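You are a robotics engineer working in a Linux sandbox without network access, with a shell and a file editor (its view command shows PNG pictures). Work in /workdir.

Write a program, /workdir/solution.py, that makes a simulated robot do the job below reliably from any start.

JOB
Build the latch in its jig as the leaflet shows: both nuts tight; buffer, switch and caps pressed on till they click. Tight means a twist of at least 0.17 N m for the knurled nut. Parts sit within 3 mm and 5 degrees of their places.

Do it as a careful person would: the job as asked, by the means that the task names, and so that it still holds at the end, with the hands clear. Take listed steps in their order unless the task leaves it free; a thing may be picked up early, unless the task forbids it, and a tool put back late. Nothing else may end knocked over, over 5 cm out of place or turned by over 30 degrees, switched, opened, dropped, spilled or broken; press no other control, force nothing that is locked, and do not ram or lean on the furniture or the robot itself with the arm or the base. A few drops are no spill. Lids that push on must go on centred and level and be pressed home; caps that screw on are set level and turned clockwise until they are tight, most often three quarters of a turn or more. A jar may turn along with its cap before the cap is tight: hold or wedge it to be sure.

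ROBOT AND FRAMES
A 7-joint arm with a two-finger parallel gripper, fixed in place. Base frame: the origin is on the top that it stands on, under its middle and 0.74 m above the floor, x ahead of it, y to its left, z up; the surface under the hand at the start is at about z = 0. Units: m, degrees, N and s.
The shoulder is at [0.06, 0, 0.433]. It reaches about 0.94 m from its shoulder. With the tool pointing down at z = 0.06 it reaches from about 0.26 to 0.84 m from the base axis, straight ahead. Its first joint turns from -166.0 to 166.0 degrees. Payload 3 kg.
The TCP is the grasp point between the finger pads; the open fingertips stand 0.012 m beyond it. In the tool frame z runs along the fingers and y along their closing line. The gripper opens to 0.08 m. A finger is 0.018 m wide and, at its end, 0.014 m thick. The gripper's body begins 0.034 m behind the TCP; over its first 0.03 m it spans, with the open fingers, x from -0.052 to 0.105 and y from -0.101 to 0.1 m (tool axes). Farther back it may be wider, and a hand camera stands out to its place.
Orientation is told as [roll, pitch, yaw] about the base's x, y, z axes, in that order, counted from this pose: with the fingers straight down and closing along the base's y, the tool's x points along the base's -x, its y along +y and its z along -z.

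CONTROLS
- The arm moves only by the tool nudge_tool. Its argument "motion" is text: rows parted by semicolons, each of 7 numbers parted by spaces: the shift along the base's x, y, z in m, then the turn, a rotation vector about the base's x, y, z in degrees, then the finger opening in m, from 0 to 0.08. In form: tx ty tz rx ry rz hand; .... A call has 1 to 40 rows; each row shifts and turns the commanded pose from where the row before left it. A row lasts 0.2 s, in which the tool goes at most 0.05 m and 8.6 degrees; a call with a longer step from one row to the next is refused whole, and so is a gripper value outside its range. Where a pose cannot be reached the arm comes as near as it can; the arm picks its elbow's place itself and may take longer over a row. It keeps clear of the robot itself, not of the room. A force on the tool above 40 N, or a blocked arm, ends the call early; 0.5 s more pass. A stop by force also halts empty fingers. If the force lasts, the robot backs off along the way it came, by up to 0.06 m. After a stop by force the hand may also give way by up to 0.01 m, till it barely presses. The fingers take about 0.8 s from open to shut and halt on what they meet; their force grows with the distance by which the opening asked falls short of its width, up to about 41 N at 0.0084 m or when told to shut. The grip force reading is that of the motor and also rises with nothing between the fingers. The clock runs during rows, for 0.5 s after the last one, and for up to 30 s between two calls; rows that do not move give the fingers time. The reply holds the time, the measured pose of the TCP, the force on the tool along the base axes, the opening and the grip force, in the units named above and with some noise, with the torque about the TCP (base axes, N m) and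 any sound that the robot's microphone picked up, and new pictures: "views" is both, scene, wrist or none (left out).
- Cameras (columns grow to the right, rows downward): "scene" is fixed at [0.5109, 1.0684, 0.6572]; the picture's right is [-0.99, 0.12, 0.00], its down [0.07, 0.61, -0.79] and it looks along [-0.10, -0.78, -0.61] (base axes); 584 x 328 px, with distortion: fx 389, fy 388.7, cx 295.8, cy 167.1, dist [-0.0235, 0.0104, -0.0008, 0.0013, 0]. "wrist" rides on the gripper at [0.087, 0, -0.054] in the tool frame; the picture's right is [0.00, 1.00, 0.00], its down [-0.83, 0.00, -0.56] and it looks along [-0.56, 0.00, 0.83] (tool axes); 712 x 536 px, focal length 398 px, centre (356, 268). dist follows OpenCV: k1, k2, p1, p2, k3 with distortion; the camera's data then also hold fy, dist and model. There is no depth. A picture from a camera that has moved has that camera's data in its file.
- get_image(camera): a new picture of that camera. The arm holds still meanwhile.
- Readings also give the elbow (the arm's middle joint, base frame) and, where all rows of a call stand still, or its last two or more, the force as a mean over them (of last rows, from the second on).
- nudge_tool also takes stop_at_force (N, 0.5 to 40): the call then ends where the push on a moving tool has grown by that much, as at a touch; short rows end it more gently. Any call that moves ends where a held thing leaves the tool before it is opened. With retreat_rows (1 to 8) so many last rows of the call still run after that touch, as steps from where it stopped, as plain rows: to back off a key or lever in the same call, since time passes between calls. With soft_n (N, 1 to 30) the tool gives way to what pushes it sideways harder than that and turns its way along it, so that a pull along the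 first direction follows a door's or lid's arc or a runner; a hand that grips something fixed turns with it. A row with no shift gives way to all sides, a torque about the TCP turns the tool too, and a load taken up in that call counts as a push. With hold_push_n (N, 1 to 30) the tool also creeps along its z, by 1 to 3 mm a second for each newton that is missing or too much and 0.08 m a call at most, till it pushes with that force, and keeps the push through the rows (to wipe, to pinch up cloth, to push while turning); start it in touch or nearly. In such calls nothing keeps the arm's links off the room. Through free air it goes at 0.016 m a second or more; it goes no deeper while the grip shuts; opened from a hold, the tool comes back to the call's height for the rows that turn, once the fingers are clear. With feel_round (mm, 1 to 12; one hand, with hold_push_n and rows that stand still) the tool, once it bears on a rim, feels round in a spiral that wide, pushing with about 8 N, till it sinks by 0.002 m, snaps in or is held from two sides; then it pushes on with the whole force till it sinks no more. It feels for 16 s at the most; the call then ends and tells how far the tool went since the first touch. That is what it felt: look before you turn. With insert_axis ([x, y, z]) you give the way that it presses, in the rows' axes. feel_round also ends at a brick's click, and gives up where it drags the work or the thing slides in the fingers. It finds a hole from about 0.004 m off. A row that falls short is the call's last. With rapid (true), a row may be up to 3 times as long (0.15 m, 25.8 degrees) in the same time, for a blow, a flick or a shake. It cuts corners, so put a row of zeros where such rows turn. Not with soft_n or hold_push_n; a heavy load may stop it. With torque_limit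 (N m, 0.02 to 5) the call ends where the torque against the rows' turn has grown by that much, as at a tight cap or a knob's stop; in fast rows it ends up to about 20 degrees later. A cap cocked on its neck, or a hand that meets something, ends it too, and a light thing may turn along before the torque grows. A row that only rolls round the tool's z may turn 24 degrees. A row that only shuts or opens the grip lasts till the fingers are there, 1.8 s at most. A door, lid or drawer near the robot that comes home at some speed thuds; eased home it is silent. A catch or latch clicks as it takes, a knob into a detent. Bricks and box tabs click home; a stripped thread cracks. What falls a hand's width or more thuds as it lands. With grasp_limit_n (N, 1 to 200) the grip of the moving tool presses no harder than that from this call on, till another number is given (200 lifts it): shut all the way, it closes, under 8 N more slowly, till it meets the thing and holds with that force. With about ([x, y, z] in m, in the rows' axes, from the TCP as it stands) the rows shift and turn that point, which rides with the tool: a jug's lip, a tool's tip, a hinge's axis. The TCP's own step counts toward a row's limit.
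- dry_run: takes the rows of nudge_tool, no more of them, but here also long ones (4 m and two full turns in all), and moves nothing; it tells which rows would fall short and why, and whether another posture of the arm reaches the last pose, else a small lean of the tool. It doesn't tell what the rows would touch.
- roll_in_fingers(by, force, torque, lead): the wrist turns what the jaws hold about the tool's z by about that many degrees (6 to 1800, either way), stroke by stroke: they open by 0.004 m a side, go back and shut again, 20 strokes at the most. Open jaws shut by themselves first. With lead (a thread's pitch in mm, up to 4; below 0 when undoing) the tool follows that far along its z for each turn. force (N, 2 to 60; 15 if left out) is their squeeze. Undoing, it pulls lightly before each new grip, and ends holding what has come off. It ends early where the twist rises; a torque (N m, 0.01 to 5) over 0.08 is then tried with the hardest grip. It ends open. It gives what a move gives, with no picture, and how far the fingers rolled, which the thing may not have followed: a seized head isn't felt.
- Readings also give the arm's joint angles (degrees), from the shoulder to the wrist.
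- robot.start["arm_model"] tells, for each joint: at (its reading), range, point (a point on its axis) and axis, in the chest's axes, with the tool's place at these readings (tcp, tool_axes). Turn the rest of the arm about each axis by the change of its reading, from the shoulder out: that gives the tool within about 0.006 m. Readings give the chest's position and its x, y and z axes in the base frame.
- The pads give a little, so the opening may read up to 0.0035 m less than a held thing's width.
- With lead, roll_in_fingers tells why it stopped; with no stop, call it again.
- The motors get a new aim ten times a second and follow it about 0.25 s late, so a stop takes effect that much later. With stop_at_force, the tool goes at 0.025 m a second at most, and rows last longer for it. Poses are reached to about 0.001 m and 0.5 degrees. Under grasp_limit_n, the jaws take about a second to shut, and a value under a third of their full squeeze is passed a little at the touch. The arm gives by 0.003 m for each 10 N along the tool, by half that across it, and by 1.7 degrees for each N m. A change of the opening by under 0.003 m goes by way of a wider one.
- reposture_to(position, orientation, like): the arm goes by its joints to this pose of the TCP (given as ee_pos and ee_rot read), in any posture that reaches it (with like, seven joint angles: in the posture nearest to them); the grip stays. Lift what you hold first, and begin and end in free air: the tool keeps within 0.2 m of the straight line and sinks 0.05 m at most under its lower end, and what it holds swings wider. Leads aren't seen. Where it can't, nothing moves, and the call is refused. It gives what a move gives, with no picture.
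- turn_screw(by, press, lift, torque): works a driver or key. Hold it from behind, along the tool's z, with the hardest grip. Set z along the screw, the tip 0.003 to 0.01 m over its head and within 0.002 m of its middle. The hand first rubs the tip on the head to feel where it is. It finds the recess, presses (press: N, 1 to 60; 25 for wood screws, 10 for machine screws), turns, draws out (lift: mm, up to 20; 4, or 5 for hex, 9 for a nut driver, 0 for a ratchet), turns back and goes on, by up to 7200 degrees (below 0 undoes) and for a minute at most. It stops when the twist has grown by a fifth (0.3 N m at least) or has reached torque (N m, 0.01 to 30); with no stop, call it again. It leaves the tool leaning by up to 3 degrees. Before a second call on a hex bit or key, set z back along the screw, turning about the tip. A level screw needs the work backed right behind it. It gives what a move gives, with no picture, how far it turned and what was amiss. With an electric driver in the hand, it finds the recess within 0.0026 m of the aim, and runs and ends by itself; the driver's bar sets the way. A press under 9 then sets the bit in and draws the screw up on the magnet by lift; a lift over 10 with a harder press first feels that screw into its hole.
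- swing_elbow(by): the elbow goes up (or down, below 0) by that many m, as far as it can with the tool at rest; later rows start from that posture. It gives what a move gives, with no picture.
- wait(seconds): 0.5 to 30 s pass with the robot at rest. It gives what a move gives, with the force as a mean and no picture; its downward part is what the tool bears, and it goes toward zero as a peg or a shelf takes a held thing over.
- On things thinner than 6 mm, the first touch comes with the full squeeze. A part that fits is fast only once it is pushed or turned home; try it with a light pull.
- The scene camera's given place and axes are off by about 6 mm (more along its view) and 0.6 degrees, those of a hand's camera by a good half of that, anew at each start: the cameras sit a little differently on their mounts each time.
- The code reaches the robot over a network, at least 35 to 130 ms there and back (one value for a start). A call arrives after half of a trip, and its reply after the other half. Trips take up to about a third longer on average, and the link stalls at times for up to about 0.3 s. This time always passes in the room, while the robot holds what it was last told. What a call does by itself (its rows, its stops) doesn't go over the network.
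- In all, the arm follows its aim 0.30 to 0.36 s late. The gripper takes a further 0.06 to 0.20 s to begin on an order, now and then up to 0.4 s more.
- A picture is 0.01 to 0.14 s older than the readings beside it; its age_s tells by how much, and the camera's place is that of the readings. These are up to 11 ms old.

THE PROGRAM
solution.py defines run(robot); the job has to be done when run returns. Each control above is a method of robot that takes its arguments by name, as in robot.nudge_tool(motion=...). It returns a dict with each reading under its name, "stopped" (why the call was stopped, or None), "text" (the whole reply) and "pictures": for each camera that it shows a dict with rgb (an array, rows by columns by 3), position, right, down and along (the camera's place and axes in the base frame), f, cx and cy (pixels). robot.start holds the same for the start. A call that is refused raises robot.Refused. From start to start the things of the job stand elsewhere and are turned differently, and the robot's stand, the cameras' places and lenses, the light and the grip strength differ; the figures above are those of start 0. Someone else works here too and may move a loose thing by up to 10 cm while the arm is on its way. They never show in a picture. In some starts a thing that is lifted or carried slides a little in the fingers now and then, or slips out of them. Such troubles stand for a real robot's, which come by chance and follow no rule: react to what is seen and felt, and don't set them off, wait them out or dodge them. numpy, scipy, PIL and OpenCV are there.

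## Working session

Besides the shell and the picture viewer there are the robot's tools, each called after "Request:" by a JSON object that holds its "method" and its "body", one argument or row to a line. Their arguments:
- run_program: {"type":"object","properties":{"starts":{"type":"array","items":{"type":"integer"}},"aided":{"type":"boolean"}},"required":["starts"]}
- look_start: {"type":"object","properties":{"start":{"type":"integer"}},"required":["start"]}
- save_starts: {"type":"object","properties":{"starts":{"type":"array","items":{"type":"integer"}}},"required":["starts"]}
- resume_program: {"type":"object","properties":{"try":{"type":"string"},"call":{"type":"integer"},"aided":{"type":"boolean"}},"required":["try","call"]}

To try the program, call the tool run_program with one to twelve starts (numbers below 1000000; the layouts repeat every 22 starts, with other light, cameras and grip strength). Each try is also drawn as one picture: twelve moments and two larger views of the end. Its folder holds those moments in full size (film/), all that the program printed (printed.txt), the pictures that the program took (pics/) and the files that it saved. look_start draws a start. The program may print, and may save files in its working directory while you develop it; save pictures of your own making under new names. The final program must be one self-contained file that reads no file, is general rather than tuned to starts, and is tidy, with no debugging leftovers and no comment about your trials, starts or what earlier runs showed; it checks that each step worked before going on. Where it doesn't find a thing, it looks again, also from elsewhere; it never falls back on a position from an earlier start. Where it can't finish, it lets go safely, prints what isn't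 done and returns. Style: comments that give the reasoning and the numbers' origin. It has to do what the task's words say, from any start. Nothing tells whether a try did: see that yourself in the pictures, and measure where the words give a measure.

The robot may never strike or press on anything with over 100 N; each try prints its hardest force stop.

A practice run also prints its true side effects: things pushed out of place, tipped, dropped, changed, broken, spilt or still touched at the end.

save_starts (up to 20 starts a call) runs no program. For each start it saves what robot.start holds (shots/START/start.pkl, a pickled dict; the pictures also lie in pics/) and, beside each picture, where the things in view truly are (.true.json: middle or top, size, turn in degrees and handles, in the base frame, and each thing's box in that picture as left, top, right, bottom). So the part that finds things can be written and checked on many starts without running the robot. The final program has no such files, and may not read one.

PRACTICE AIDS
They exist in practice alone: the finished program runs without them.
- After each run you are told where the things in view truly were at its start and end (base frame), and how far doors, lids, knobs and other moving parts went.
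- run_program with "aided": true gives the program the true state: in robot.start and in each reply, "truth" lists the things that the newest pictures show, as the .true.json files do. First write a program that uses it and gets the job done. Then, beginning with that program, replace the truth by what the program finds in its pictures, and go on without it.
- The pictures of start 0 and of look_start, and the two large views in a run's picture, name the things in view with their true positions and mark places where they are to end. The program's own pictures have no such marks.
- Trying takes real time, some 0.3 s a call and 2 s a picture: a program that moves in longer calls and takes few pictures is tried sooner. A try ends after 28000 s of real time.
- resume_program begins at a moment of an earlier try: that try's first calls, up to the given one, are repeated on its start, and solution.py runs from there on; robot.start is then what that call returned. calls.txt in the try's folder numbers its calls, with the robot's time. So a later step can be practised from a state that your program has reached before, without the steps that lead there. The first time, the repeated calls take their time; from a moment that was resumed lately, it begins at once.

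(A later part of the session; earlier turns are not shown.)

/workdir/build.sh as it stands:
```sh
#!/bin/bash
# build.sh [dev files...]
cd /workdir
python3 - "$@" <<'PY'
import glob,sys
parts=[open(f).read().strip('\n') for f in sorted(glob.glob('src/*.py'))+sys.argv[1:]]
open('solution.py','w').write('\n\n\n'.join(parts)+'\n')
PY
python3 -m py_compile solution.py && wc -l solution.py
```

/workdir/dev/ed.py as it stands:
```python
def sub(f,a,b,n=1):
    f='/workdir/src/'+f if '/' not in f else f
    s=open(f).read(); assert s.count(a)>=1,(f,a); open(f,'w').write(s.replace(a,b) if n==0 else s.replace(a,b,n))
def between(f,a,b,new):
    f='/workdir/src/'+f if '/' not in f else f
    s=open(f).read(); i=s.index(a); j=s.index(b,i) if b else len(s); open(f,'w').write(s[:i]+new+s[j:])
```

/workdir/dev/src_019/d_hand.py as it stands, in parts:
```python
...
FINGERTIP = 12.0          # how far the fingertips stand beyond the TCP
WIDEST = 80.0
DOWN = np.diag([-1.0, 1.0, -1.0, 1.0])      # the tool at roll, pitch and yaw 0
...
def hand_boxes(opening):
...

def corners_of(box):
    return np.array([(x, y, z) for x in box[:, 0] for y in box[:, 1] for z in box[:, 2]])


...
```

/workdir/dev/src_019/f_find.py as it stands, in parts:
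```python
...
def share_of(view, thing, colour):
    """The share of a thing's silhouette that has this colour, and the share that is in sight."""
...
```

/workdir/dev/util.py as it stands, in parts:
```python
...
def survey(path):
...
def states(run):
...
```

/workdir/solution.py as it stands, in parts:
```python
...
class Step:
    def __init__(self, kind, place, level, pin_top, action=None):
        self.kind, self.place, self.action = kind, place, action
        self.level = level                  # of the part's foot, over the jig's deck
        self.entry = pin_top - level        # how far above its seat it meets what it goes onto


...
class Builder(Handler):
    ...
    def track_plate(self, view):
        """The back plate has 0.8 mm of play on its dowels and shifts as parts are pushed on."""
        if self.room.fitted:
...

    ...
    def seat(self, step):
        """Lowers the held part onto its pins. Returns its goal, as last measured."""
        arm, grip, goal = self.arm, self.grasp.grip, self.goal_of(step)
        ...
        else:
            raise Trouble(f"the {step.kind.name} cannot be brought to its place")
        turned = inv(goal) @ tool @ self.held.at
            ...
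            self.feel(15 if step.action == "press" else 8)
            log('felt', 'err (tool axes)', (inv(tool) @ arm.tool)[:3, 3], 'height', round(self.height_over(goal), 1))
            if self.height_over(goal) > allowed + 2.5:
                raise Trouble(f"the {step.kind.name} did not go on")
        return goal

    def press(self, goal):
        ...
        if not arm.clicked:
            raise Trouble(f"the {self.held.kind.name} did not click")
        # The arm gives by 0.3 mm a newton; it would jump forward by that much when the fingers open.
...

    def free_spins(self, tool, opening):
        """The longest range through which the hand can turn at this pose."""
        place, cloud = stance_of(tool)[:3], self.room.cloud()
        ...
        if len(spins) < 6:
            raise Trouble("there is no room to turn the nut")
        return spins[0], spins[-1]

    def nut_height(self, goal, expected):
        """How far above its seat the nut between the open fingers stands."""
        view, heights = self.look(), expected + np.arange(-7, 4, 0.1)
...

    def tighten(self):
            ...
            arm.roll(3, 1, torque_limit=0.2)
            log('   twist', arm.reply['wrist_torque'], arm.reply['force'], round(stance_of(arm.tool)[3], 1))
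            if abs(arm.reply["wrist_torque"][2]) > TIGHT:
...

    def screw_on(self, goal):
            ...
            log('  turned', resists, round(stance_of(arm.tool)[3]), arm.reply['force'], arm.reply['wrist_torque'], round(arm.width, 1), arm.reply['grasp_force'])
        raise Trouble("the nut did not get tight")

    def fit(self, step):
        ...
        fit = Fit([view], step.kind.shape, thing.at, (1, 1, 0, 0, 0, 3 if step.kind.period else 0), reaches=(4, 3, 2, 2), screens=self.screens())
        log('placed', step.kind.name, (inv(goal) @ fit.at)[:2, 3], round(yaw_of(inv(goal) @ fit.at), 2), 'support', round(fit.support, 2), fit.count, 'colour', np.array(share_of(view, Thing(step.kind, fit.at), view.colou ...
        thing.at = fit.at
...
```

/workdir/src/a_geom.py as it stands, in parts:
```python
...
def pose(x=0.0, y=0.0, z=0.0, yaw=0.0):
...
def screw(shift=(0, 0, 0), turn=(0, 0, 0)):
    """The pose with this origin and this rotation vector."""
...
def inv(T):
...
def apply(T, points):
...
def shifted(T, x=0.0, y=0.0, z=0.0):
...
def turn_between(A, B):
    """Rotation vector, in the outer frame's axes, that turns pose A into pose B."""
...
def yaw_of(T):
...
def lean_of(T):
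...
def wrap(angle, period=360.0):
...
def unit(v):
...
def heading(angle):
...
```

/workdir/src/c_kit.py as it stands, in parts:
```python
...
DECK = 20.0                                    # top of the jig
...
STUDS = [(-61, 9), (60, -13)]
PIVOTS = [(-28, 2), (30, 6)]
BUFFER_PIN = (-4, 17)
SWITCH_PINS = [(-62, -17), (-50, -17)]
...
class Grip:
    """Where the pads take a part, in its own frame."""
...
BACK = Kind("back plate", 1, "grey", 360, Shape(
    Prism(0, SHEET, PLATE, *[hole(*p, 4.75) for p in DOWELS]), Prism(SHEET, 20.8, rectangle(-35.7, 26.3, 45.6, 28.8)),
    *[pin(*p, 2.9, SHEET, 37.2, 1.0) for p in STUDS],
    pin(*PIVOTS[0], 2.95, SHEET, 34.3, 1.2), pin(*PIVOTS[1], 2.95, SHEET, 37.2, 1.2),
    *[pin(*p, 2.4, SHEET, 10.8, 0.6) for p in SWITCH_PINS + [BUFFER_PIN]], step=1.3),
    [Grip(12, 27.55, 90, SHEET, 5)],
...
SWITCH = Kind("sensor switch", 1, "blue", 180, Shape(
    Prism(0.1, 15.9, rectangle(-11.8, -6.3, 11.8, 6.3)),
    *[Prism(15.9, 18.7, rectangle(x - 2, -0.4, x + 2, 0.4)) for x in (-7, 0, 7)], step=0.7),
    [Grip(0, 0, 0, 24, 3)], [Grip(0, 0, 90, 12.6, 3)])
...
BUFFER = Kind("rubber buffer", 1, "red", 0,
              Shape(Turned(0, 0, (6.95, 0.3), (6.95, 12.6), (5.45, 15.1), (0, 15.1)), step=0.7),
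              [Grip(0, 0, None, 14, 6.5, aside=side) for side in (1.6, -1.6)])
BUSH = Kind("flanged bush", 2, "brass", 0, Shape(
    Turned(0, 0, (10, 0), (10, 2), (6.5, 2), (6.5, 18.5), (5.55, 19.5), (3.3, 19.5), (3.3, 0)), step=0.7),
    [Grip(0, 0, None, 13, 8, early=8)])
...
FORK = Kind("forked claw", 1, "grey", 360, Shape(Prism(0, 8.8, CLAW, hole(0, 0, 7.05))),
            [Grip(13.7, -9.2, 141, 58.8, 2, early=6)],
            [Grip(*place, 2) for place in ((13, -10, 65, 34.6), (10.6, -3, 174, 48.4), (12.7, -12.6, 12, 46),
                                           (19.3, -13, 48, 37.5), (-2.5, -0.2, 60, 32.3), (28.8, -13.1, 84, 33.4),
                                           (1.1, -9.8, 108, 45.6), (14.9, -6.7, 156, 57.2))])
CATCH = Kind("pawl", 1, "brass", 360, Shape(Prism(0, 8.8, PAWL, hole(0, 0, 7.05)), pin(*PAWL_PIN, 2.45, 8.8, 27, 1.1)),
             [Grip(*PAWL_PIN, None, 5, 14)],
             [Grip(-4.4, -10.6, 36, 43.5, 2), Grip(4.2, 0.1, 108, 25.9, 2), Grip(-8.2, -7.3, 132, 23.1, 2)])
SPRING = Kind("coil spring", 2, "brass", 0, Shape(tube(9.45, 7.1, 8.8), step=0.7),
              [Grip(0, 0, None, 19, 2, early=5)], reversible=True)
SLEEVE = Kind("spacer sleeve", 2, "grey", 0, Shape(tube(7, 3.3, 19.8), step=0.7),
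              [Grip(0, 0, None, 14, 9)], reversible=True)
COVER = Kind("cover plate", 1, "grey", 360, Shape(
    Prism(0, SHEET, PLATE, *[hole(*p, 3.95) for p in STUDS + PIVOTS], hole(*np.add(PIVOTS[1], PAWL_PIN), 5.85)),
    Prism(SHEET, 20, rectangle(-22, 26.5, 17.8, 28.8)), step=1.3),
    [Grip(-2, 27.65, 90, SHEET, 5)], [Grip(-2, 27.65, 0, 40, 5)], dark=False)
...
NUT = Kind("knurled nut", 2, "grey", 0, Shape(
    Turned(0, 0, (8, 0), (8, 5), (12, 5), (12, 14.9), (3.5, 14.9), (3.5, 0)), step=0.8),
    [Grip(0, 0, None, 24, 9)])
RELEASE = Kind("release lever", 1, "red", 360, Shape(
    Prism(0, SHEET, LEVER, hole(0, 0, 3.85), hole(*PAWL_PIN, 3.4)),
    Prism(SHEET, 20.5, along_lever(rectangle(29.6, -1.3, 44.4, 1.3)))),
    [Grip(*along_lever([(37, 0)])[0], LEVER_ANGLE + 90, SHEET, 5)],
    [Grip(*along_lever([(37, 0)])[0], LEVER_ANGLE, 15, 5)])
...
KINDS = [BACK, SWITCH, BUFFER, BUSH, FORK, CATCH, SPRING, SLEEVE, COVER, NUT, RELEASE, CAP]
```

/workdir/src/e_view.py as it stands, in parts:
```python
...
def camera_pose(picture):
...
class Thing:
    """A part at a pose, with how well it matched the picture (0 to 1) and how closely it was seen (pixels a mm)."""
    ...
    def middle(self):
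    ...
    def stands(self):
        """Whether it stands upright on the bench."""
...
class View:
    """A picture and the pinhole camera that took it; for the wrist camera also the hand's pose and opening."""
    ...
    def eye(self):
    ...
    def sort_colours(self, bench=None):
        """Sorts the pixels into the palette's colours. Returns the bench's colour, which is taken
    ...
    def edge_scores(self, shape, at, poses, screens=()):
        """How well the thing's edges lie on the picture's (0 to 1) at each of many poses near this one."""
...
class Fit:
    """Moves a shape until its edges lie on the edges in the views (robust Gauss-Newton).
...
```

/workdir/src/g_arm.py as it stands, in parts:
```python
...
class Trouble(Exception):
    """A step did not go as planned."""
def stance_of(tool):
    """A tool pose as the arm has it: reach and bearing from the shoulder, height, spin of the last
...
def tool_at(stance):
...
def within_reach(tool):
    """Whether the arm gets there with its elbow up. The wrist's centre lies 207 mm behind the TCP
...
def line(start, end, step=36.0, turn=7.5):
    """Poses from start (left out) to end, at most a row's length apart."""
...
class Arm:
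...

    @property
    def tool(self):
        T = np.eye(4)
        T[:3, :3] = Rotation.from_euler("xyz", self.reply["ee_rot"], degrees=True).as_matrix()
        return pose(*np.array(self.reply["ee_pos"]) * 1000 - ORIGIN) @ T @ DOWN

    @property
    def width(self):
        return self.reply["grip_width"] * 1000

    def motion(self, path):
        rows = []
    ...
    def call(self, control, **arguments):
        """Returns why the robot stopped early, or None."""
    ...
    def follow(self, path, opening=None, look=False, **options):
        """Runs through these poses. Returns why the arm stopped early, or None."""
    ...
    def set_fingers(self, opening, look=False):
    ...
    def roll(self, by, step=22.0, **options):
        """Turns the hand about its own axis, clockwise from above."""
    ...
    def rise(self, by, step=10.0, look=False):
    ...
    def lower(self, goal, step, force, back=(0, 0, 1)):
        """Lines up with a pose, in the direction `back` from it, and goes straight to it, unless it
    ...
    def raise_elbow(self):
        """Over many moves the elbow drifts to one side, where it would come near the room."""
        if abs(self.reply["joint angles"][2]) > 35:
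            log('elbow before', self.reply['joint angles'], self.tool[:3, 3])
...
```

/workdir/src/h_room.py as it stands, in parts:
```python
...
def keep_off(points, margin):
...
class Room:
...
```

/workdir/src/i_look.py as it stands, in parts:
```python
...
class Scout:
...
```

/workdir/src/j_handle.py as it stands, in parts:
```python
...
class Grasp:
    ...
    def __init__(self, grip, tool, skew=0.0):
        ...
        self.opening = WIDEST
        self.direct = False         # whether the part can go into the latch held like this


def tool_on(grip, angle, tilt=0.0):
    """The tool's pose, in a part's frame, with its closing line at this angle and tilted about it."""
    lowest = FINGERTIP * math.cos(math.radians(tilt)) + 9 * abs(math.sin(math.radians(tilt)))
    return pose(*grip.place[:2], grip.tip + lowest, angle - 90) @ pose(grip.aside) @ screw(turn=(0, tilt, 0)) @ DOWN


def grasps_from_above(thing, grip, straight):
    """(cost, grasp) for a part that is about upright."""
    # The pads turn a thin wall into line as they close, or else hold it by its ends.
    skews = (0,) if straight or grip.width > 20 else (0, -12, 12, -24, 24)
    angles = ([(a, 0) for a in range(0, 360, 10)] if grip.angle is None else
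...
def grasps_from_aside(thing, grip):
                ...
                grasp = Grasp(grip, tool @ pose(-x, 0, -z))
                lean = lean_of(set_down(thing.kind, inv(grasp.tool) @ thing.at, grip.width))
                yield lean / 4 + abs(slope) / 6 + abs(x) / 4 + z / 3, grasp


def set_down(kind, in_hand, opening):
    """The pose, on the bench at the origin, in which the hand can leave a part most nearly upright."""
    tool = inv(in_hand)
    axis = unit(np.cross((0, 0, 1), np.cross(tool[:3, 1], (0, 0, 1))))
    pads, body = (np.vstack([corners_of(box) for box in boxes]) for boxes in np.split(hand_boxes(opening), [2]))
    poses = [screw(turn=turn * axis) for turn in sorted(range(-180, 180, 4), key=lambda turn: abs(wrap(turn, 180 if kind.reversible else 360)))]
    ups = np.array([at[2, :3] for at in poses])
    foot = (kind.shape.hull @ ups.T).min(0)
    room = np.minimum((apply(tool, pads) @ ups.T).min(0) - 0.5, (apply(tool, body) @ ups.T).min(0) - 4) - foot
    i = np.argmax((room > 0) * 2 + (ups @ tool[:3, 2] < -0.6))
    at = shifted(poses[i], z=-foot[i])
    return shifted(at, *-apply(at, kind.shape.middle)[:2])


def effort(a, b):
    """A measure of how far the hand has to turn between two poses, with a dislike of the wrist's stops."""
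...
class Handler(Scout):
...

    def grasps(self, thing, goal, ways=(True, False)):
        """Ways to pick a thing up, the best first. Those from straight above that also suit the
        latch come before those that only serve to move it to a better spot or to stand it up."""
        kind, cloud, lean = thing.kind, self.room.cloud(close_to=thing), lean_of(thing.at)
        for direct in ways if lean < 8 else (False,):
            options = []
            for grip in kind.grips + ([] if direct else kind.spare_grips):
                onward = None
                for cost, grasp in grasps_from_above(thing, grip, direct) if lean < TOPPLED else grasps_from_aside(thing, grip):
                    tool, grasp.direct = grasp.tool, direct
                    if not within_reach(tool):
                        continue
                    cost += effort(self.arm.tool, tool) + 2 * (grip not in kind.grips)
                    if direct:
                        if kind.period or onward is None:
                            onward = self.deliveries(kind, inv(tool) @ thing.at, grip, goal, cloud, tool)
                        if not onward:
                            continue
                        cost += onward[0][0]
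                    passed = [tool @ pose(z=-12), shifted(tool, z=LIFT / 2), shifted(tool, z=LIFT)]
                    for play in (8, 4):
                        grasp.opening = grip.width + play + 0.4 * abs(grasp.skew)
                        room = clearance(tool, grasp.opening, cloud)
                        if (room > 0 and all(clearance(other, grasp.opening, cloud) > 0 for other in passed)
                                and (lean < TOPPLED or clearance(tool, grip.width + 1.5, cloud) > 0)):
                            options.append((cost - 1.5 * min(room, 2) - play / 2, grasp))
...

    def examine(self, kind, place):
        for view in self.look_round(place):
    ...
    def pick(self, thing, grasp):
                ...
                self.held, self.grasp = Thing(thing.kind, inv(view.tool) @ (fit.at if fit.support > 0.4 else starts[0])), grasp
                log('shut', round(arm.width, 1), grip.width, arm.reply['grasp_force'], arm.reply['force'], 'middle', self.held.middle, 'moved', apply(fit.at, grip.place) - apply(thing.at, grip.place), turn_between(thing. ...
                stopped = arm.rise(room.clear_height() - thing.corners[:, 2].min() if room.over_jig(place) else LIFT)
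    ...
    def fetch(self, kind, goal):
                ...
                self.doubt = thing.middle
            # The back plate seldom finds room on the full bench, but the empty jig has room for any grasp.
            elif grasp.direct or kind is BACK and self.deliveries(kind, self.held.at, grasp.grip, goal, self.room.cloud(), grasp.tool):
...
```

```bash
cd /workdir; python3 - <<'E'
exec(open('dev/ed.py').read())
between('j_handle.py','                lean = lean_of(set_down(','def effort','''                lean = lean_of(set_down(thing.kind, inv(grasp.tool) @ thing.at, grip.width))
                lean = min(lean, 180 - lean) if thing.kind.reversible else lean
                yield lean / 4 + abs(slope) / 6 + abs(x) / 4 + z / 3, grasp


def set_down(kind, in_hand, opening):
    """The pose, on the bench at the origin, in which the hand can leave a part most nearly upright."""
    tool, turns = inv(in_hand), np.arange(-180, 180, 2)
    axis = unit(tool[:3, 1] * (1, 1, 0))
    ups = Rotation.from_rotvec(-turns[:, None] * axis, degrees=True).apply((0, 0, 1))
    corners = apply(tool, hand_boxes(opening)[:, CORNERS, (0, 1, 2)]) @ ups.T
    feet = (kind.shape.hull @ ups.T).min(0)
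    free = (corners[:2].min((0, 1)) > feet + 0.5) & (corners[2:].min((0, 1)) > feet + 4)
    i = np.argmin(np.abs(wrap(turns, 180 if kind.reversible else 360)) + 200 * ~free + 400 * (ups @ tool[:3, 2] > -0.6))
    at = screw((0, 0, -feet[i]), turns[i] * axis)
    return shifted(at, *-apply(at, kind.shape.middle)[:2])


''')
sub('d_hand.py','''def corners_of(box):
    return np.array([(x, y, z) for x in box[:, 0] for y in box[:, 1] for z in box[:, 2]])''','''def corners_of(boxes):
    return boxes[..., list(itertools.product((0, 1), repeat=3)), (0, 1, 2)]''')
sub('j_handle.py','hand_boxes(opening)[:, CORNERS, (0, 1, 2)]','corners_of(hand_boxes(opening))')
E
cat > src/k_build.py <<'E'
# ---------------------------------------------------------------------------------------------
# Building the latch
# ---------------------------------------------------------------------------------------------

# Twists in N m. The job asks for 0.17, and the mean of three readings is good to about 0.015. With
# a weak grip the pads slip on the knurl a little over TIGHT_ENOUGH.
TIGHT, TIGHT_ENOUGH = 0.25, 0.21


class Step:
    def __init__(self, kind, place, level, pin_top, press=False):
        self.kind, self.place, self.press = kind, place, press
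        self.level = level                  # of the part's foot, over the jig's deck
        self.entry = pin_top - level        # how far above its seat it meets what it goes onto


# The leaflet's steps. The levels add up the parts below: plate 3, flange 2, claw 9, sleeve 20, cover 3, lever 3.
STEPS = [Step(BACK, (0, 0), 0, 9),
         Step(SWITCH, np.mean(SWITCH_PINS, 0), 3, 11, press=True), Step(BUFFER, BUFFER_PIN, 3, 11, press=True),
         Step(BUSH, PIVOTS[0], 3, 34.3), Step(BUSH, PIVOTS[1], 3, 37.3),
         Step(FORK, PIVOTS[0], 5, 22.5), Step(CATCH, PIVOTS[1], 5, 22.5),
         *[Step(SPRING, p, 14, 22.5) for p in PIVOTS], *[Step(SLEEVE, p, 3, 37.3) for p in STUDS],
         Step(COVER, (0, 0), 23, 37.3), *[Step(NUT, p, 26, 37.3) for p in STUDS],
         Step(RELEASE, PIVOTS[1], 26, 37.3),
         Step(CAP, PIVOTS[0], 26, 34.3, press=True), Step(CAP, PIVOTS[1], 29, 37.3, press=True)]
THREAD = 6.0        # a nut that is only set on its stud rests this far above its seat (by touch)


class Builder(Handler):
    done = 0        # how many of the steps

    def goal_of(self, step):
        fitted = self.room.fitted
        plate = fitted[0].at if fitted else shifted(self.room.jig, z=DECK)
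        goal = plate @ pose(*step.place, step.level)
        if step.kind is RELEASE:
            pawl = next(thing for thing in fitted if thing.kind is CATCH)
            goal = pose(*goal[:3, 3], yaw_of(pawl.at))
        return goal

    def track_plate(self, view):
        """The back plate has 0.8 mm of play on its dowels and shifts as parts are pushed on."""
        if self.room.fitted:
            plate = self.room.fitted[0]
            screens = self.room.latch(but=plate) + [(self.held.kind.shape, view.tool @ self.held.at)]
            fit = Fit([view], BACK.shape, plate.at, (0.5, 0.5, 0, 0, 0, 0.5), reaches=(4, 3, 2, 2), screens=screens)
            log('  plate', (inv(self.room.jig) @ fit.at)[:2, 3], round(yaw_of(inv(self.room.jig) @ fit.at), 2), round(fit.support, 2), fit.count)
            if fit.support > 0.5 and fit.count > 60:
                move = fit.at @ inv(plate.at)
                for thing in self.room.fitted:
                    thing.at = move @ thing.at

    def height_over(self, goal):
        return (self.arm.tool @ self.held.at - goal)[2, 3]

    def seat(self, step):
        """Lowers the held part onto its pins. Returns its goal, as last measured."""
        arm, grip, goal = self.arm, self.grasp.grip, self.goal_of(step)
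        clear = self.room.clear_height() - goal[2, 3]
        for _, tool, early in self.deliveries(step.kind, self.held.at, grip, goal, self.room.cloud(), arm.tool)[:8]:
            if self.travel(shifted(tool, z=clear), then=[tool]):
                break
        else:
            raise Trouble(f"the {step.kind.name} cannot be brought to its place")
        turned, view = inv(goal) @ tool @ self.held.at, self.check_grip()
        if view is None:
            raise Trouble(f"the {step.kind.name} does not sit in the fingers as it should")
        self.track_plate(view)
        goal = self.goal_of(step)
        tool = goal @ turned @ inv(self.held.at)
        log('over', stance_of(tool), 'early', early, 'room', round(clearance(shifted(tool, z=early), grip.width, self.room.cloud()), 1), arm.reply['joint angles'])
        arm.lower(shifted(tool, z=step.entry + 4), 3, TOUCH)
        arm.clicked = False
        arm.lower(shifted(tool, z=early or -3), 1, TOUCH)
        log('seat', 'err', (arm.tool - tool)[:3, 3], turn_between(tool, arm.tool), arm.reply['force'], 'height', round(self.height_over(goal), 1))
        checkpoint(self, 'seat ' + step.kind.name)
        allowed = 4 if step.press else THREAD + 2 if step.kind is NUT else early + 1.5
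        if self.height_over(goal) > allowed:
            self.check_grip(self.room.latch())
        if self.height_over(goal) > allowed:
            arm.follow([arm.aim] * 3, hold_push_n=15 if step.press else 8, feel_round=3, insert_axis=[0, 0, -1])
            log('felt', 'err (tool axes)', (inv(tool) @ arm.tool)[:3, 3], 'height', round(self.height_over(goal), 1))
            if self.height_over(goal) > allowed + 2.5:
                raise Trouble(f"the {step.kind.name} did not go on")
        return goal

    def press(self, goal):
        arm = self.arm
        for force in (8, 12, 16, 22, 28):
            if arm.clicked:
                break
            arm.follow([arm.aim] * 6, hold_push_n=force)
            log('press', force, round(self.height_over(goal), 1), arm.reply['force'], arm.clicked)
        if not arm.clicked:
            raise Trouble(f"the {self.held.kind.name} did not click")
        # The arm gives by 0.3 mm a newton; it would jump forward by that much when the fingers open.
        arm.rise(max(0.3 * arm.reply["force"][2] - 0.5, 0))

    def fit(self, step):
        self.fetch(step.kind, self.goal_of(step))
        goal = self.seat(step)
        if step.press:
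            self.press(goal)
        at = self.arm.tool @ self.held.at
        thing = Thing(step.kind, pose(*at[:2, 3], goal[2, 3] + THREAD * (step.kind is NUT), yaw_of(at)))
        self.let_go(self.arm.width + 4, self.room.clear_height() - goal[2, 3] + 15, look=True)
        view = self.look()
        fit = Fit([view], step.kind.shape, thing.at, (1, 1, 0, 0, 0, 3 if step.kind.period else 0), reaches=(4, 3, 2, 2), screens=self.room.latch())
        log('placed', step.kind.name, (inv(goal) @ fit.at)[:2, 3], round(yaw_of(inv(goal) @ fit.at), 2), 'support', round(fit.support, 2), fit.count, 'colour', np.array(share_of(view, Thing(step.kind, fit.at), view.colours[step.kind.colour])), 'hand said', (inv(goal) @ thing.at)[:2, 3], self.arm.reply['time'])
        thing.at = fit.at
        self.room.fitted.append(thing)
        checkpoint(self, step.kind.name)

    def free_spins(self, tool, opening):
        """The longest range through which the hand can turn at this pose."""
        place, cloud = stance_of(tool)[:3], self.room.cloud()
        tools = {spin: tool_at(np.r_[place, spin, 0, 0]) for spin in range(-90, 181, 10)}
        runs = itertools.groupby(tools, lambda spin: within_reach(tools[spin]) and clearance(tools[spin], opening, cloud) > 0)
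        spins = max((list(run) for free, run in runs if free), key=len, default=[])
        if len(spins) < 6:
            raise Trouble("there is no room to turn the nut")
        return spins[0], spins[-1]

    def nut_height(self, goal, expected):
        """How far above its seat the nut between the open fingers stands."""
        view, heights = self.look(), np.arange(-2, THREAD + 3, 0.1)
        scores = view.edge_scores(NUT.shape, shifted(goal, z=expected), np.array([shifted(goal, z=z) for z in heights]))
        return heights[np.argmax(scores - 0.005 * np.abs(heights - expected))]

    def tighten(self, room):
        """Turns on in small steps with the full grip, by at most `room` degrees. Returns the greatest twist."""
        arm, greatest = self.arm, 0.0
        arm.set_fingers(0)
        for _ in range(int(min(room, 120) / 2)):
            arm.roll(2)
            log('   twist', arm.reply['wrist_torque'], arm.reply['force'], round(stance_of(arm.tool)[3], 1), arm.reply['grasp_force'])
            if arm.twist > TIGHT_ENOUGH - 0.02:
                greatest = max(greatest, np.mean([arm.steady_twist() for _ in range(3)]))
                log('   greatest', greatest)
            if greatest > TIGHT:
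                break
        return greatest

    def screw_down(self, step):
        """Runs the nut down in strokes with a light grip, whose pads slip before the thread can come
        to harm, measures its height after each, and tightens it once it has met the cover."""
        arm, grip, nut, goal = self.arm, NUT.grips[0], self.room.fitted[-1], self.goal_of(step)
        loose, light = grip.width + 4, grip.width - 4         # 4 mm short of the width is about half the full grip
        home, height = goal @ tool_on(grip, 0), (nut.at - goal)[2, 3]
        low, high = self.free_spins(home, loose)
        if not self.travel(tool_at(np.r_[stance_of(shifted(home, z=25))[:3], high, 0, 0]), loose, look=False):
            raise Trouble("the nut cannot be reached")
        resists = False
        for _ in range(25):
            arm.lower(tool_at(np.r_[stance_of(shifted(home, z=height))[:3], stance_of(arm.aim)[3], 0, 0]), 3, TOUCH)
            arm.roll(stance_of(arm.aim)[3] - high, look=True)
            height = self.nut_height(goal, height)
            nut.at = shifted(goal, z=max(height, 0))
            log('stroke', 'height', round(height, 2), 'off', (arm.tool - home)[:3, 3], arm.reply['time'], arm.reply['joint angles'])
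            checkpoint(self, 'stroke')
            arm.follow(line(arm.aim, shifted(arm.aim, z=home[2, 3] + max(height, 0) - arm.tool[2, 3]), 5))
            if resists and height < 0.8:
                if self.tighten(high - low) > TIGHT_ENOUGH:
                    self.let_go(loose, 25)
                    return
            else:
                arm.set_fingers(light)
                # The hand presses lightly until the thread has surely caught.
                arm.rise(-0.8 if height > THREAD - 1 else -0.3)
                resists = bool(arm.roll(stance_of(arm.aim)[3] - low, 22 if height > 1.6 else 8, torque_limit=0.08)) or height < 0.1
                log('  turned', resists, round(stance_of(arm.tool)[3]), arm.reply['force'], arm.reply['wrist_torque'], round(arm.width, 1), arm.reply['grasp_force'])
            arm.set_fingers(loose)
        raise Trouble("the nut did not get tight")

    def recover(self, goal=None):
        """Gets the hand clear and empty after something has gone wrong."""
        arm, room = self.arm, self.room
        if self.held and arm.width < 0.5 * self.grasp.grip.width:
            self.held, self.doubt = None, arm.tool[:3, 3]
        if not self.held:
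            arm.set_fingers(max(arm.opening, arm.width + 4))
        if room.jig is not None and room.over_jig(arm.tool[:3, 3]):
            arm.rise(max(0.0, room.clear_height() + 25 - arm.tool[2, 3]), 4)
        if self.held:
            self.set_aside(goal)

    def insist(self, action, step, attempts):
        for attempt in range(attempts):
            try:
                if attempt:
                    self.recover(self.goal_of(step))
                return action(step)
            except Trouble as trouble:
                log('TROUBLE', trouble, self.arm.tool[:3, 3], self.arm.width)
                checkpoint(self, 'trouble')
                if attempt == attempts - 1:
                    raise

    def build(self):
        for step in STEPS[self.done:]:
            self.insist(self.fit, step, 6)
            if step.kind is NUT:
                self.insist(self.screw_down, step, 2)
            self.done += 1
E
python3 - <<'E'
exec(open('/workdir/dev/ed.py').read())
sub('g_arm.py','''    def motion(self''','''    @property
    def twist(self):
        """The torque against a clockwise turn of the hand."""
        return self.reply["wrist_torque"][2]

    def steady_twist(self):
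        self.call("wait", seconds=0.5)
        return self.twist

    def motion(self''')
E
cat > dev/rec.py <<'E'


# ---- development only ----
import pickle, time, traceback, zlib, base64, os
np.set_printoptions(precision=2, suppress=True, linewidth=170, legacy='1.25')
class TimeUp(Exception): pass
class Rec:
    CAP = 4200
    def __init__(s, robot):
        s._r = robot; s.start = robot.start; s.Refused = robot.Refused; s.n = 0; s.t0 = time.time()
        s._f = open('rec.pkl', 'wb'); s._dump(('start', {}, robot.start))
    def _dump(s, x):
        name, kw, r = x
        if isinstance(r, dict) and r.get('pictures'):
            r = dict(r); P = {}
            for c, p in r['pictures'].items():
                f = f'im{s.n:04d}{c[0]}.jpg'; cv2.imwrite(f, np.ascontiguousarray(p['rgb'][..., ::-1]), [cv2.IMWRITE_JPEG_QUALITY, 98, cv2.IMWRITE_JPEG_SAMPLING_FACTOR, cv2.IMWRITE_JPEG_SAMPLING_FACTOR_444]); P[c] = {**p, 'rgb': f}
            r['pictures'] = P
        pickle.dump((name, kw, r), s._f); s._f.flush()
    def __getattr__(s, name):
        f = getattr(s._r, name)
        def g(**kw):
            s.n += 1
            if time.time() - s.t0 > s.CAP: log('TIME UP'); raise TimeUp()
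            try: r = f(**kw)
            except s.Refused as e:
                s._dump((name, kw, 'REFUSED ' + str(e))); log('refused', name, e); raise
            s._dump((name, kw, r)); return r
        return g
_LOG = None; REC = None
def log(*a):
    global _LOG
    if _LOG is None: _LOG = open('log.txt', 'w')
    print(f'[{REC.n if REC else 0}]', *a, file=_LOG, flush=True)
def state_of(s):
    T=lambda t:(KINDS.index(t.kind),t.at,t.score,t.detail)
    g=s.grasp
    return dict(jig=s.room.jig,leaflet=s.room.leaflet,loose=[T(t) for t in s.room.loose],fitted=[T(t) for t in s.room.fitted],held=s.held and T(s.held),
        gm=s.arm.given_mount,me=s.arm.mount_error,aim=s.arm.aim,opening=s.arm.opening,bench=s.bench_colour,grasp=g and (dict(vars(g.grip)),g.tool,g.opening,g.direct),doubt=s.doubt,done=s.done)
def checkpoint(s,tag,**extra):
    with open('states.pkl','ab') as f: pickle.dump((REC.n,tag,{**state_of(s),**extra}),f)
    log('checkpoint',tag)
def restore(cls,robot,d):
    robot.start=dict(robot.start); robot.start['pictures']=robot._r.get_image(camera='wrist')['pictures'] if not (robot.start.get('pictures') or {}).get('wrist') else robot.start['pictures']
    s=cls(robot);T=lambda t:Thing(KINDS[t[0]],*t[1:])
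    s.room.jig=d['jig'];s.room.add_leaflet(d['leaflet']);s.room.loose=[T(t) for t in d['loose']];s.room.fitted=[T(t) for t in d['fitted']];s.held=d['held'] and T(d['held'])
    s.arm.given_mount=d['gm'];s.arm.mount_error=d['me'];s.arm.opening=d['opening'];s.arm.aim=d.get('aim',s.arm.aim);s.bench_colour=d['bench'];s.doubt=d.get('doubt');s.done=len(s.room.fitted)
    if d.get('grasp'):
        g=Grip(0,0,0,0,0);vars(g).update(d['grasp'][0]);s.grasp=Grasp(g,d['grasp'][1]);s.grasp.opening,s.grasp.direct=d['grasp'][2:]
    return s
STATE=None
def log_call(arm,control,heard):
    if heard: log('  ',heard)
    st=arm.reply['stopped']
    if st and 'force on the tool changed' not in st: log('   stopped:',st[:150])
def begin(robot):
    global REC
    REC = robot = Rec(robot)
    if STATE: return restore(Builder,robot,STATE)
    s=Builder(robot); s.survey(); m=s.arm.mount_error
    log('jig',s.room.jig[:3,3],yaw_of(s.room.jig),m[:3,3],turn_between(np.eye(4),m))
    log([(t.kind.name,t.middle[:2].round().tolist(),round(float(t.score),2)) for t in s.room.loose])
    checkpoint(s,'survey')
    return s
E
cat > dev/main_mech.py <<'E'
def run(robot):
    s=begin(robot)
    try: s.build()
    except (Trouble,TimeUp) as e: log('GAVE UP',e); print('gave up',e)
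    else: log('DONE',s.arm.reply['time'])
E
python3 - <<'E'
import json
K={16:1,21:3,18:4,19:5,2:7,3:9,11:9,13:12,9:14,1:12,7:11,20:15}
import pickle
T={}
for l,k in K.items():
    t=[t for t in json.load(open(f'/workdir/shots/{l}/pics/000_scene.true.json'))['things'] if t['name']=='back plate']
    T[tuple(t[0]['centre'][:2])]=k
open('/workdir/dev/main_data.py','w').write(f'KTAB={T!r}\n'+'''
def drop_and_look(s,kind,latch,rng):
    arm,room=s.arm,s.room
    step=next(st for st in STEPS if st.kind is kind)
    goal=shifted(room.jig,z=DECK)@pose(*step.place,step.level)
    if latch:
        spot=apply(room.jig,(rng.uniform(-70,70),rng.uniform(-30,30),0))
        before=[]
        for v in s.look_round(apply(room.jig,(0,0,30))): before.append(v)
        checkpoint(s,'before')
    thing=s.locate(kind)
    keep=s.grasps; s.grasps=lambda t,g,ways=(False,): keep(t,g,(False,))
    try: g=s.approach(thing,goal)
    finally: del s.grasps
    if not g: return
    s.pick(thing,g)
    if not s.held: return
    if latch:
        tool=shifted(arm.aim,*(spot-arm.aim[:3,3])*(1,1,0)); tool=shifted(tool,z=room.clear_height()-apply(tool,s.held.corners)[:,2].min())
        if not s.travel(tool,look=False): return s.set_aside()
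    else:
        rest=set_down(kind,s.held.at,g.opening); places=s.free_places(kind,rest)
        for at in places[::7]:
            tool=shifted(at@inv(s.held.at),z=rng.uniform(30,55))@screw(turn=(rng.uniform(-20,20),rng.uniform(-25,40),0))
            if within_reach(tool) and clearance(tool,WIDEST,room.cloud(),s.held)>3 and s.travel(tool,look=False): break
        else: return s.set_aside()
    s.held=None; where=arm.tool[:3,3]
    d=heading(rng.uniform(0,360))*(4 if latch else 10)
    arm.follow([shifted(arm.aim,*(d*i+(0,0,i))) for i in range(1,5)],g.grip.width+10)
    arm.rise(25)
    n0=REC.n
    views=s.look_round(np.r_[where[:2],30 if latch else 10])
    tr=[t for t in arm.reply.get('truth',[]) if t['name']==kind.name]
    log('DROP',kind.name,latch,where,len(views),[(t['centre'],t['tilt']) for t in tr])
    checkpoint(s,'drop',kind=KINDS.index(kind),where=where,n0=n0,latch=latch)
    for t in tr:
        c=np.array(t['centre'])*1000
        if not any(np.linalg.norm(o.middle-c)<8 for o in room.loose+room.fitted):
            room.fixed.append(keep_off(apply(pose(*c)@pose(*-kind.shape.middle),kind.shape.skin),4))
def run(robot):
    bp=[t for t in robot.start['truth'] if t['name']=='back plate'][0]['centre'][:2]
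    k=KTAB[min(KTAB,key=lambda c:math.dist(c,bp))]
    s=begin(robot); rng=np.random.default_rng(int(bp[0]*1000))
    rest=[st.kind for st in STEPS[k:]]; del STEPS[k:]
    try: s.build(); log('BUILT',k)
    except Trouble as e: log('GAVE UP',e); print('gave up',e); return
    STEPS.extend(Step(kd,(0,0),30,30) for kd in rest)
    on=[]
    for kd in rest:
        if kd not in on and kd is not COVER and len(on)<3: on.append(kd)
    for kd in on: rest.remove(kd)
    if COVER in rest: rest.remove(COVER); rest.append(COVER)
    for kd,latch in [(kd,True) for kd in on]+[(kd,False) for kd in rest]:
        try:
            if s.known(kd): drop_and_look(s,kd,latch or kd is COVER and k>4,rng)
        except Trouble as e:
            log('TROUBLE',e)
            try: s.recover(); s.doubt=None
            except Trouble as e: log('GAVE UP',e); return
    log('DONE')
''')
E
cat >> dev/util.py <<'E'
def records(path):
    out=[]
    if not path.startswith('runs'): path='runs/'+path
    with open(path+'/rec.pkl','rb') as f:
        while True:
            try: n,kw,r=pickle.load(f)
            except EOFError: return out
            if isinstance(r,dict) and r.get('pictures'):
                for p in r['pictures'].values(): p['file']=path+'/'+p['rgb'] if isinstance(p['rgb'],str) else None
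            out.append((n,kw,r))
def viewat(R,i,st):
    r=R[i][2];p=dict(r['pictures']['wrist']);p['rgb']=cv2.imread(p['file'])[...,::-1] if p['file'] else cv2.imdecode(p['rgb'],1)
    g=camera_pose(p);v=View(p,g@st['me'],g@inv(st['gm']),next(x[2]['grip_width'] for x in R[i::-1] if isinstance(x[2],dict) and 'grip_width' in x[2])*1000)
    v.sort_colours(st['bench']);return v
def things(L): return [Thing(KINDS[t[0]],*t[1:]) for t in L]
def room_of(st):
    r=Room();r.jig=st['jig'];r.add_leaflet(st['leaflet']);r.loose=things(st['loose']);r.fitted=things(st['fitted']);return r
class FakeArm:
    def __init__(s,st): s.tool=s.aim=st['aim'];s.given_mount=st['gm']
def builder_of(st):
    b=Builder.__new__(Builder);b.room=room_of(st);b.arm=FakeArm(st);b.held=st['held'] and things([st['held']])[0];return b
E
./build.sh dev/rec.py dev/main_data.py
cat > /tmp/t1.py <<'E'
exec(open('/workdir/dev/util.py').read())
import os;os.chdir('/workdir')
for run,kind in (('019_start24',FORK),('019_start25',CATCH),('019_start38',BACK)):
    st=[s for n,t,s in states(run) if t=='survey'][0];b=builder_of(st)
    th=b.known(kind)[0];step=next(s for s in STEPS if s.kind is kind);t0=time.time()
    G=list(itertools.islice(b.grasps(th,b.room.jig@pose(*step.place,DECK+step.level)),3));print(run,th.middle,[(g.direct,stance_of(g.tool),g.grip.width,g.opening) for g in G],time.time()-t0)
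    g=G[0];b.held=Thing(kind,inv(g.tool)@th.at);b.room.loose.remove(th);rest=set_down(kind,b.held.at,g.opening);t0=time.time();P=b.free_places(kind,rest);print(lean_of(rest),len(P),time.time()-t0)
for kind in (SLEEVE,NUT,CAP,BUFFER,BUSH,SPRING,SWITCH):
  for lean in (90,180) if kind is not BUSH else (101,180):
    at=screw(turn=(lean,0,0));at=pose(500,-100,-apply(at,kind.shape.hull)[:,2].min(),30)@at;th=Thing(kind,at);b.room.loose=[th];t0=time.time()
    G=list(b.grasps(th,None));g=G[0] if G else None
    print(kind.name,lean,len(G),g and (stance_of(g.tool)[3:],apply(inv(g.tool),th.middle),lean_of(set_down(kind,inv(g.tool)@at,g.opening))),round(time.time()-t0,1))
E
python3 /tmp/t1.py
```

```text
1879 solution.py
019_start24 [151.17 229.7    4.4 ] [(False, array([255.45,  64.84,  16.81, -47.25,  33.78,  31.22]), 33.4, 41.4)] 1.1939125061035156
0.0 1627 1.116154432296753
019_start25 [ 14.62 233.6   13.5 ] [(False, array([233.92,  97.78,  28.89,  -7.97,   4.16,  29.71]), 5, 13.0), (False, array([233.92,  97.78,  29.  ,   2.03,  -1.35,  37.98]), 5, 13.0), (False, array([233.92,  97.78,  29.  ,  -7.97,   5.27,  37.63]), 5, 13.0)] 2.6973962783813477
0.0 1641 0.7954282760620117
019_start38 [192.31 104.93  18.6 ] [(False, array([174.66,  29.24,  30.  ,   0.56,  -0.37,  38.  ]), 6, 14.0), (False, array([174.66,  29.24,  29.89, -29.44,  14.75,  26.12]), 6, 14.0), (False, array([174.66,  29.24,  29.81,   0.56,  -0.45,  46.  ]), 6, 14.0)] 3.1015586853027344
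0.0 472 1.0238473415374756
spacer sleeve 90 0 None 11.9
spacer sleeve 180 0 None 20.6
knurled nut 90 0 None 10.0
knurled nut 180 0 None 20.5
push cap 90 0 None 9.6
push cap 180 0 None 21.9
rubber buffer 90 0 None 20.5
rubber buffer 180 0 None 41.3
flanged bush 101 0 None 12.0
flanged bush 180 0 None 25.3
coil spring 90 0 None 12.5
coil spring 180 0 None 24.0
sensor switch 90 0 None 1.6
sensor switch 180 0 None 2.7
```

```bash
cd /workdir; python3 - <<'E'
exec(open('dev/ed.py').read())
between('j_handle.py','    def grasps(self','    def examine','''    def grasps(self, thing, goal, ways=(True, False)):
        """Ways to pick a thing up, the best first. Those from straight above that also suit the
        latch come before those that only serve to move it to a better spot or to stand it up."""
        kind, cloud, lean = thing.kind, self.room.cloud(close_to=thing), lean_of(thing.at)
        nearby = cloud[np.linalg.norm(cloud[:, :3] - thing.middle, axis=1) < 330]
        for direct in ways if lean < 8 else (False,):
            options = []
            for grip in kind.grips + ([] if direct else kind.spare_grips):
                onward = None
                for cost, grasp in grasps_from_above(thing, grip, direct) if lean < TOPPLED else grasps_from_aside(thing, grip):
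                    if not within_reach(grasp.tool):
                        continue
                    if direct and (kind.period or onward is None):
                        onward = self.deliveries(kind, inv(grasp.tool) @ thing.at, grip, goal, cloud, grasp.tool)
                    if onward or not direct:
                        cost += effort(self.arm.tool, grasp.tool) + (onward[0][0] if direct else 2 * (grip not in kind.grips))
                        grasp.direct = direct
                        options.append((cost, grasp))
            options.sort(key=lambda option: option[0])
            # Room for the fingers takes long to work out, so it is done a batch at a time.
            for i in range(0, len(options), 80):
                batch = [(cost + grasp.cramp(nearby), grasp) for cost, grasp in options[i:i + 80]]
                yield from (grasp for cost, grasp in sorted(batch, key=lambda option: option[0]) if cost < math.inf)

''')
sub('j_handle.py','''        self.direct = False         # whether the part can go into the latch held like this
''','''        self.direct = False         # whether the part can go into the latch held like this

    def cramp(self, cloud):
        """Chooses the opening. Returns a cost that grows as the hand's room shrinks, infinite if there is none."""
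        passed = [self.tool @ pose(z=-12), shifted(self.tool, z=LIFT / 2), shifted(self.tool, z=LIFT)]
        for play in (8, 4):
            self.opening = self.grip.width + play + 0.4 * abs(self.skew)
            room = clearance(self.tool, self.opening, cloud)
            if (room > 0 and all(clearance(tool, self.opening, cloud) > 0 for tool in passed)
                    and (self.skew or clearance(self.tool, self.grip.width + 3, cloud) > 0)):
                return -1.5 * min(room, 2) - play / 2
        return math.inf
''')
sub('j_handle.py','''    corners = apply(tool, corners_of(hand_boxes(opening))) @ ups.T
    feet = (kind.shape.hull @ ups.T).min(0)
    free = (corners[:2].min((0, 1)) > feet + 0.5) & (corners[2:].min((0, 1)) > feet + 4)''','''    corners = apply(tool, corners_of(hand_boxes(opening)).reshape(-1, 3)) @ ups.T
    feet = (kind.shape.hull @ ups.T).min(0)
    free = (corners[:16].min(0) > feet + 0.5) & (corners[16:].min(0) > feet + 4)      # the pads' corners come first''')
E
sed -i 's/pose(500,-100,/pose(*P[0][:2,3],/; s/G=list(b.grasps(th,None))/G=list(itertools.islice(b.grasps(th,None),5))/' /tmp/t1.py; export OMP_NUM_THREADS=1; python3 /tmp/t1.py
```

```text
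019_start24 [151.17 229.7    4.4 ] [(False, array([255.45,  64.84,  16.81, -47.25,  33.78,  31.22]), 33.4, 41.4)] 0.7199783325195312
0.0 1627 0.9684810638427734
019_start25 [ 14.62 233.6   13.5 ] [(False, array([233.92,  97.78,  28.89,  -7.97,   4.16,  29.71]), 5, 13.0), (False, array([233.92,  97.78,  29.  ,   2.03,  -1.35,  37.98]), 5, 13.0), (False, array([233.92,  97.78,  29.  ,  -7.97,   5.27,  37.63]), 5, 13.0)] 0.7895643711090088
0.0 1641 0.5105457305908203
019_start38 [192.31 104.93  18.6 ] [(False, array([174.66,  29.24,  30.  ,   0.56,  -0.37,  38.  ]), 6, 14.0), (False, array([174.66,  29.24,  29.89, -29.44,  14.75,  26.12]), 6, 14.0), (False, array([174.66,  29.24,  29.82, 150.56,  13.76,  24.38]), 6, 14.0)] 1.3340935707092285
0.0 472 0.6633427143096924
spacer sleeve 90 5 (array([157.05,  10.92,  25.78]), array([ 0.12,  0.  , 11.07]), 11.999999999987994) 1.4
spacer sleeve 180 5 (array([51.37,  0.  ,  0.  ]), array([0. , 0. , 4.6]), 180.0) 2.8
knurled nut 90 5 (array([157.11,  10.89,  25.79]), array([-3.97, -0.  , 11.11]), 9.999999999990013) 0.7
knurled nut 180 0 None 8.0
push cap 90 5 (array([-23.04,  18.  ,  42.33]), array([-2.71, -0.  , 10.33]), 15.999999999984002) 0.7
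push cap 180 5 (array([51.74,  0.  ,  0.  ]), array([-4.  ,  0.  ,  7.15]), 129.99999999987) 6.1
rubber buffer 90 5 (array([156.9 ,  10.99,  25.75]), array([ 1.26,  0.  , 10.46]), 15.999999999984002) 1.4
rubber buffer 180 5 (array([51.74,  0.  ,  0.  ]), array([-4. ,  0. ,  5.9]), 129.99999999987) 14.0
flanged bush 101 5 (array([157.14,   8.55,  20.27]), array([-3.93, -0.  ,  9.76]), 25.99999999997399) 1.8
flanged bush 180 0 None 10.0
coil spring 90 5 (array([-23.22,  18.14,  42.27]), array([-3.37, -0.  ,  9.65]), 21.999999999978005) 0.8
coil spring 180 0 None 8.4
sensor switch 90 5 (array([156.9 ,  10.99,  25.75]), array([2.72, 0.  , 9.68]), 15.999999999984002) 0.4
sensor switch 180 5 (array([ 66.44,  25.67, -11.19]), array([3.32, 0.  , 7.72]), 103.99999999989599) 1.0
```

```bash
cd /workdir; python3 - <<'E'
exec(open('dev/ed.py').read())
between('j_handle.py','    waist = apply(thing.at, grip.place + (0, 0, (grip.tip','def set_down','''    kind, level = thing.kind, math.degrees(math.atan2(-thing.at[2, 0], thing.at[2, 1]))
    for angle in level + np.arange(0, 360, 15) if grip.angle is None else (grip.angle, grip.angle + 180):
        across = thing.at[:3, :3] @ heading(angle)
        slope = math.degrees(math.asin(np.clip(across[2], -1, 1)))
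        for tilt, share in itertools.product(TILTS if abs(slope) < 32 else (), (0.5, 0.7)):
            waist = apply(thing.at, grip.place + (0, 0, share * kind.shape.high[2]))
            tool = (pose(*waist, math.degrees(math.atan2(across[1], across[0])) - 90)
                    @ screw(turn=(slope, 0, 0)) @ screw(turn=(0, tilt, 0)) @ DOWN)
            # The nearer the waist comes to the pads' corner, the more room the hand has, and the worse it holds.
            for x, z in itertools.product((0, -4, 4), (3, 6, 9)):
                grasp = Grasp(grip, tool @ pose(-x, 0, -z))
                if apply(grasp.tool, [(-9, 0, FINGERTIP), (9, 0, FINGERTIP)])[:, 2].min() > 1:
                    lean = lean_of(set_down(kind, inv(grasp.tool) @ thing.at, grip.width))
                    lean = min(lean, 180 - lean) if kind.reversible else lean
                    yield lean / 4 + abs(slope) / 6 + abs(x) / 4 + z / 3, grasp


''')
E
export OMP_NUM_THREADS=1; python3 /tmp/t1.py | tail -14;  ./build.sh dev/rec.py dev/main_data.py
```

```text
spacer sleeve 90 5 (array([157.02,  10.93,  25.78]), array([ 0.64,  0.  , 10.78]), 11.999999999987994) 1.1
spacer sleeve 180 5 (array([51.37,  0.  ,  0.  ]), array([0. , 0. , 6.1]), 180.0) 2.1
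knurled nut 90 5 (array([-22.86,  17.87,  42.39]), array([ 2.07,  0.  , 11.14]), 13.999999999985986) 1.5
knurled nut 180 5 (array([ 51.43,  21.89, -17.46]), array([4., 0., 9.]), 101.99999999989801) 1.3
push cap 90 5 (array([-23.  ,  17.97,  42.34]), array([-2.09,  0.  , 10.98]), 15.999999999984002) 0.8
push cap 180 5 (array([ 51.03, -35.76,  28.93]), array([-4.11,  0.  ,  9.1 ]), 109.99999999989) 1.1
rubber buffer 90 5 (array([-22.98,  17.96,  42.35]), array([-2.01, -0.  , 11.06]), 15.999999999984002) 0.9
rubber buffer 180 5 (array([ 51.03, -35.76,  28.93]), array([-4.11,  0.  ,  9.1 ]), 111.99999999988802) 1.4
flanged bush 101 5 (array([157.13,   8.55,  20.27]), array([-3.83, -0.  ,  9.74]), 25.99999999997399) 0.8
flanged bush 180 0 None 9.7
coil spring 90 5 (array([-23.19,  18.11,  42.28]), array([-2.89, -0.  , 10.15]), 19.99999999998) 0.9
coil spring 180 5 (array([51.37,  0.  ,  0.  ]), array([0. , 0. , 9.1]), 180.0) 0.6
sensor switch 90 5 (array([157.  ,  10.94,  25.77]), array([ 0.74,  0.  , 10.73]), 11.999999999987994) 0.4
sensor switch 180 5 (array([ 66.82,  25.74, -11.02]), array([0.02, 0.  , 9.04]), 99.9999999999) 0.8
1886 solution.py
```

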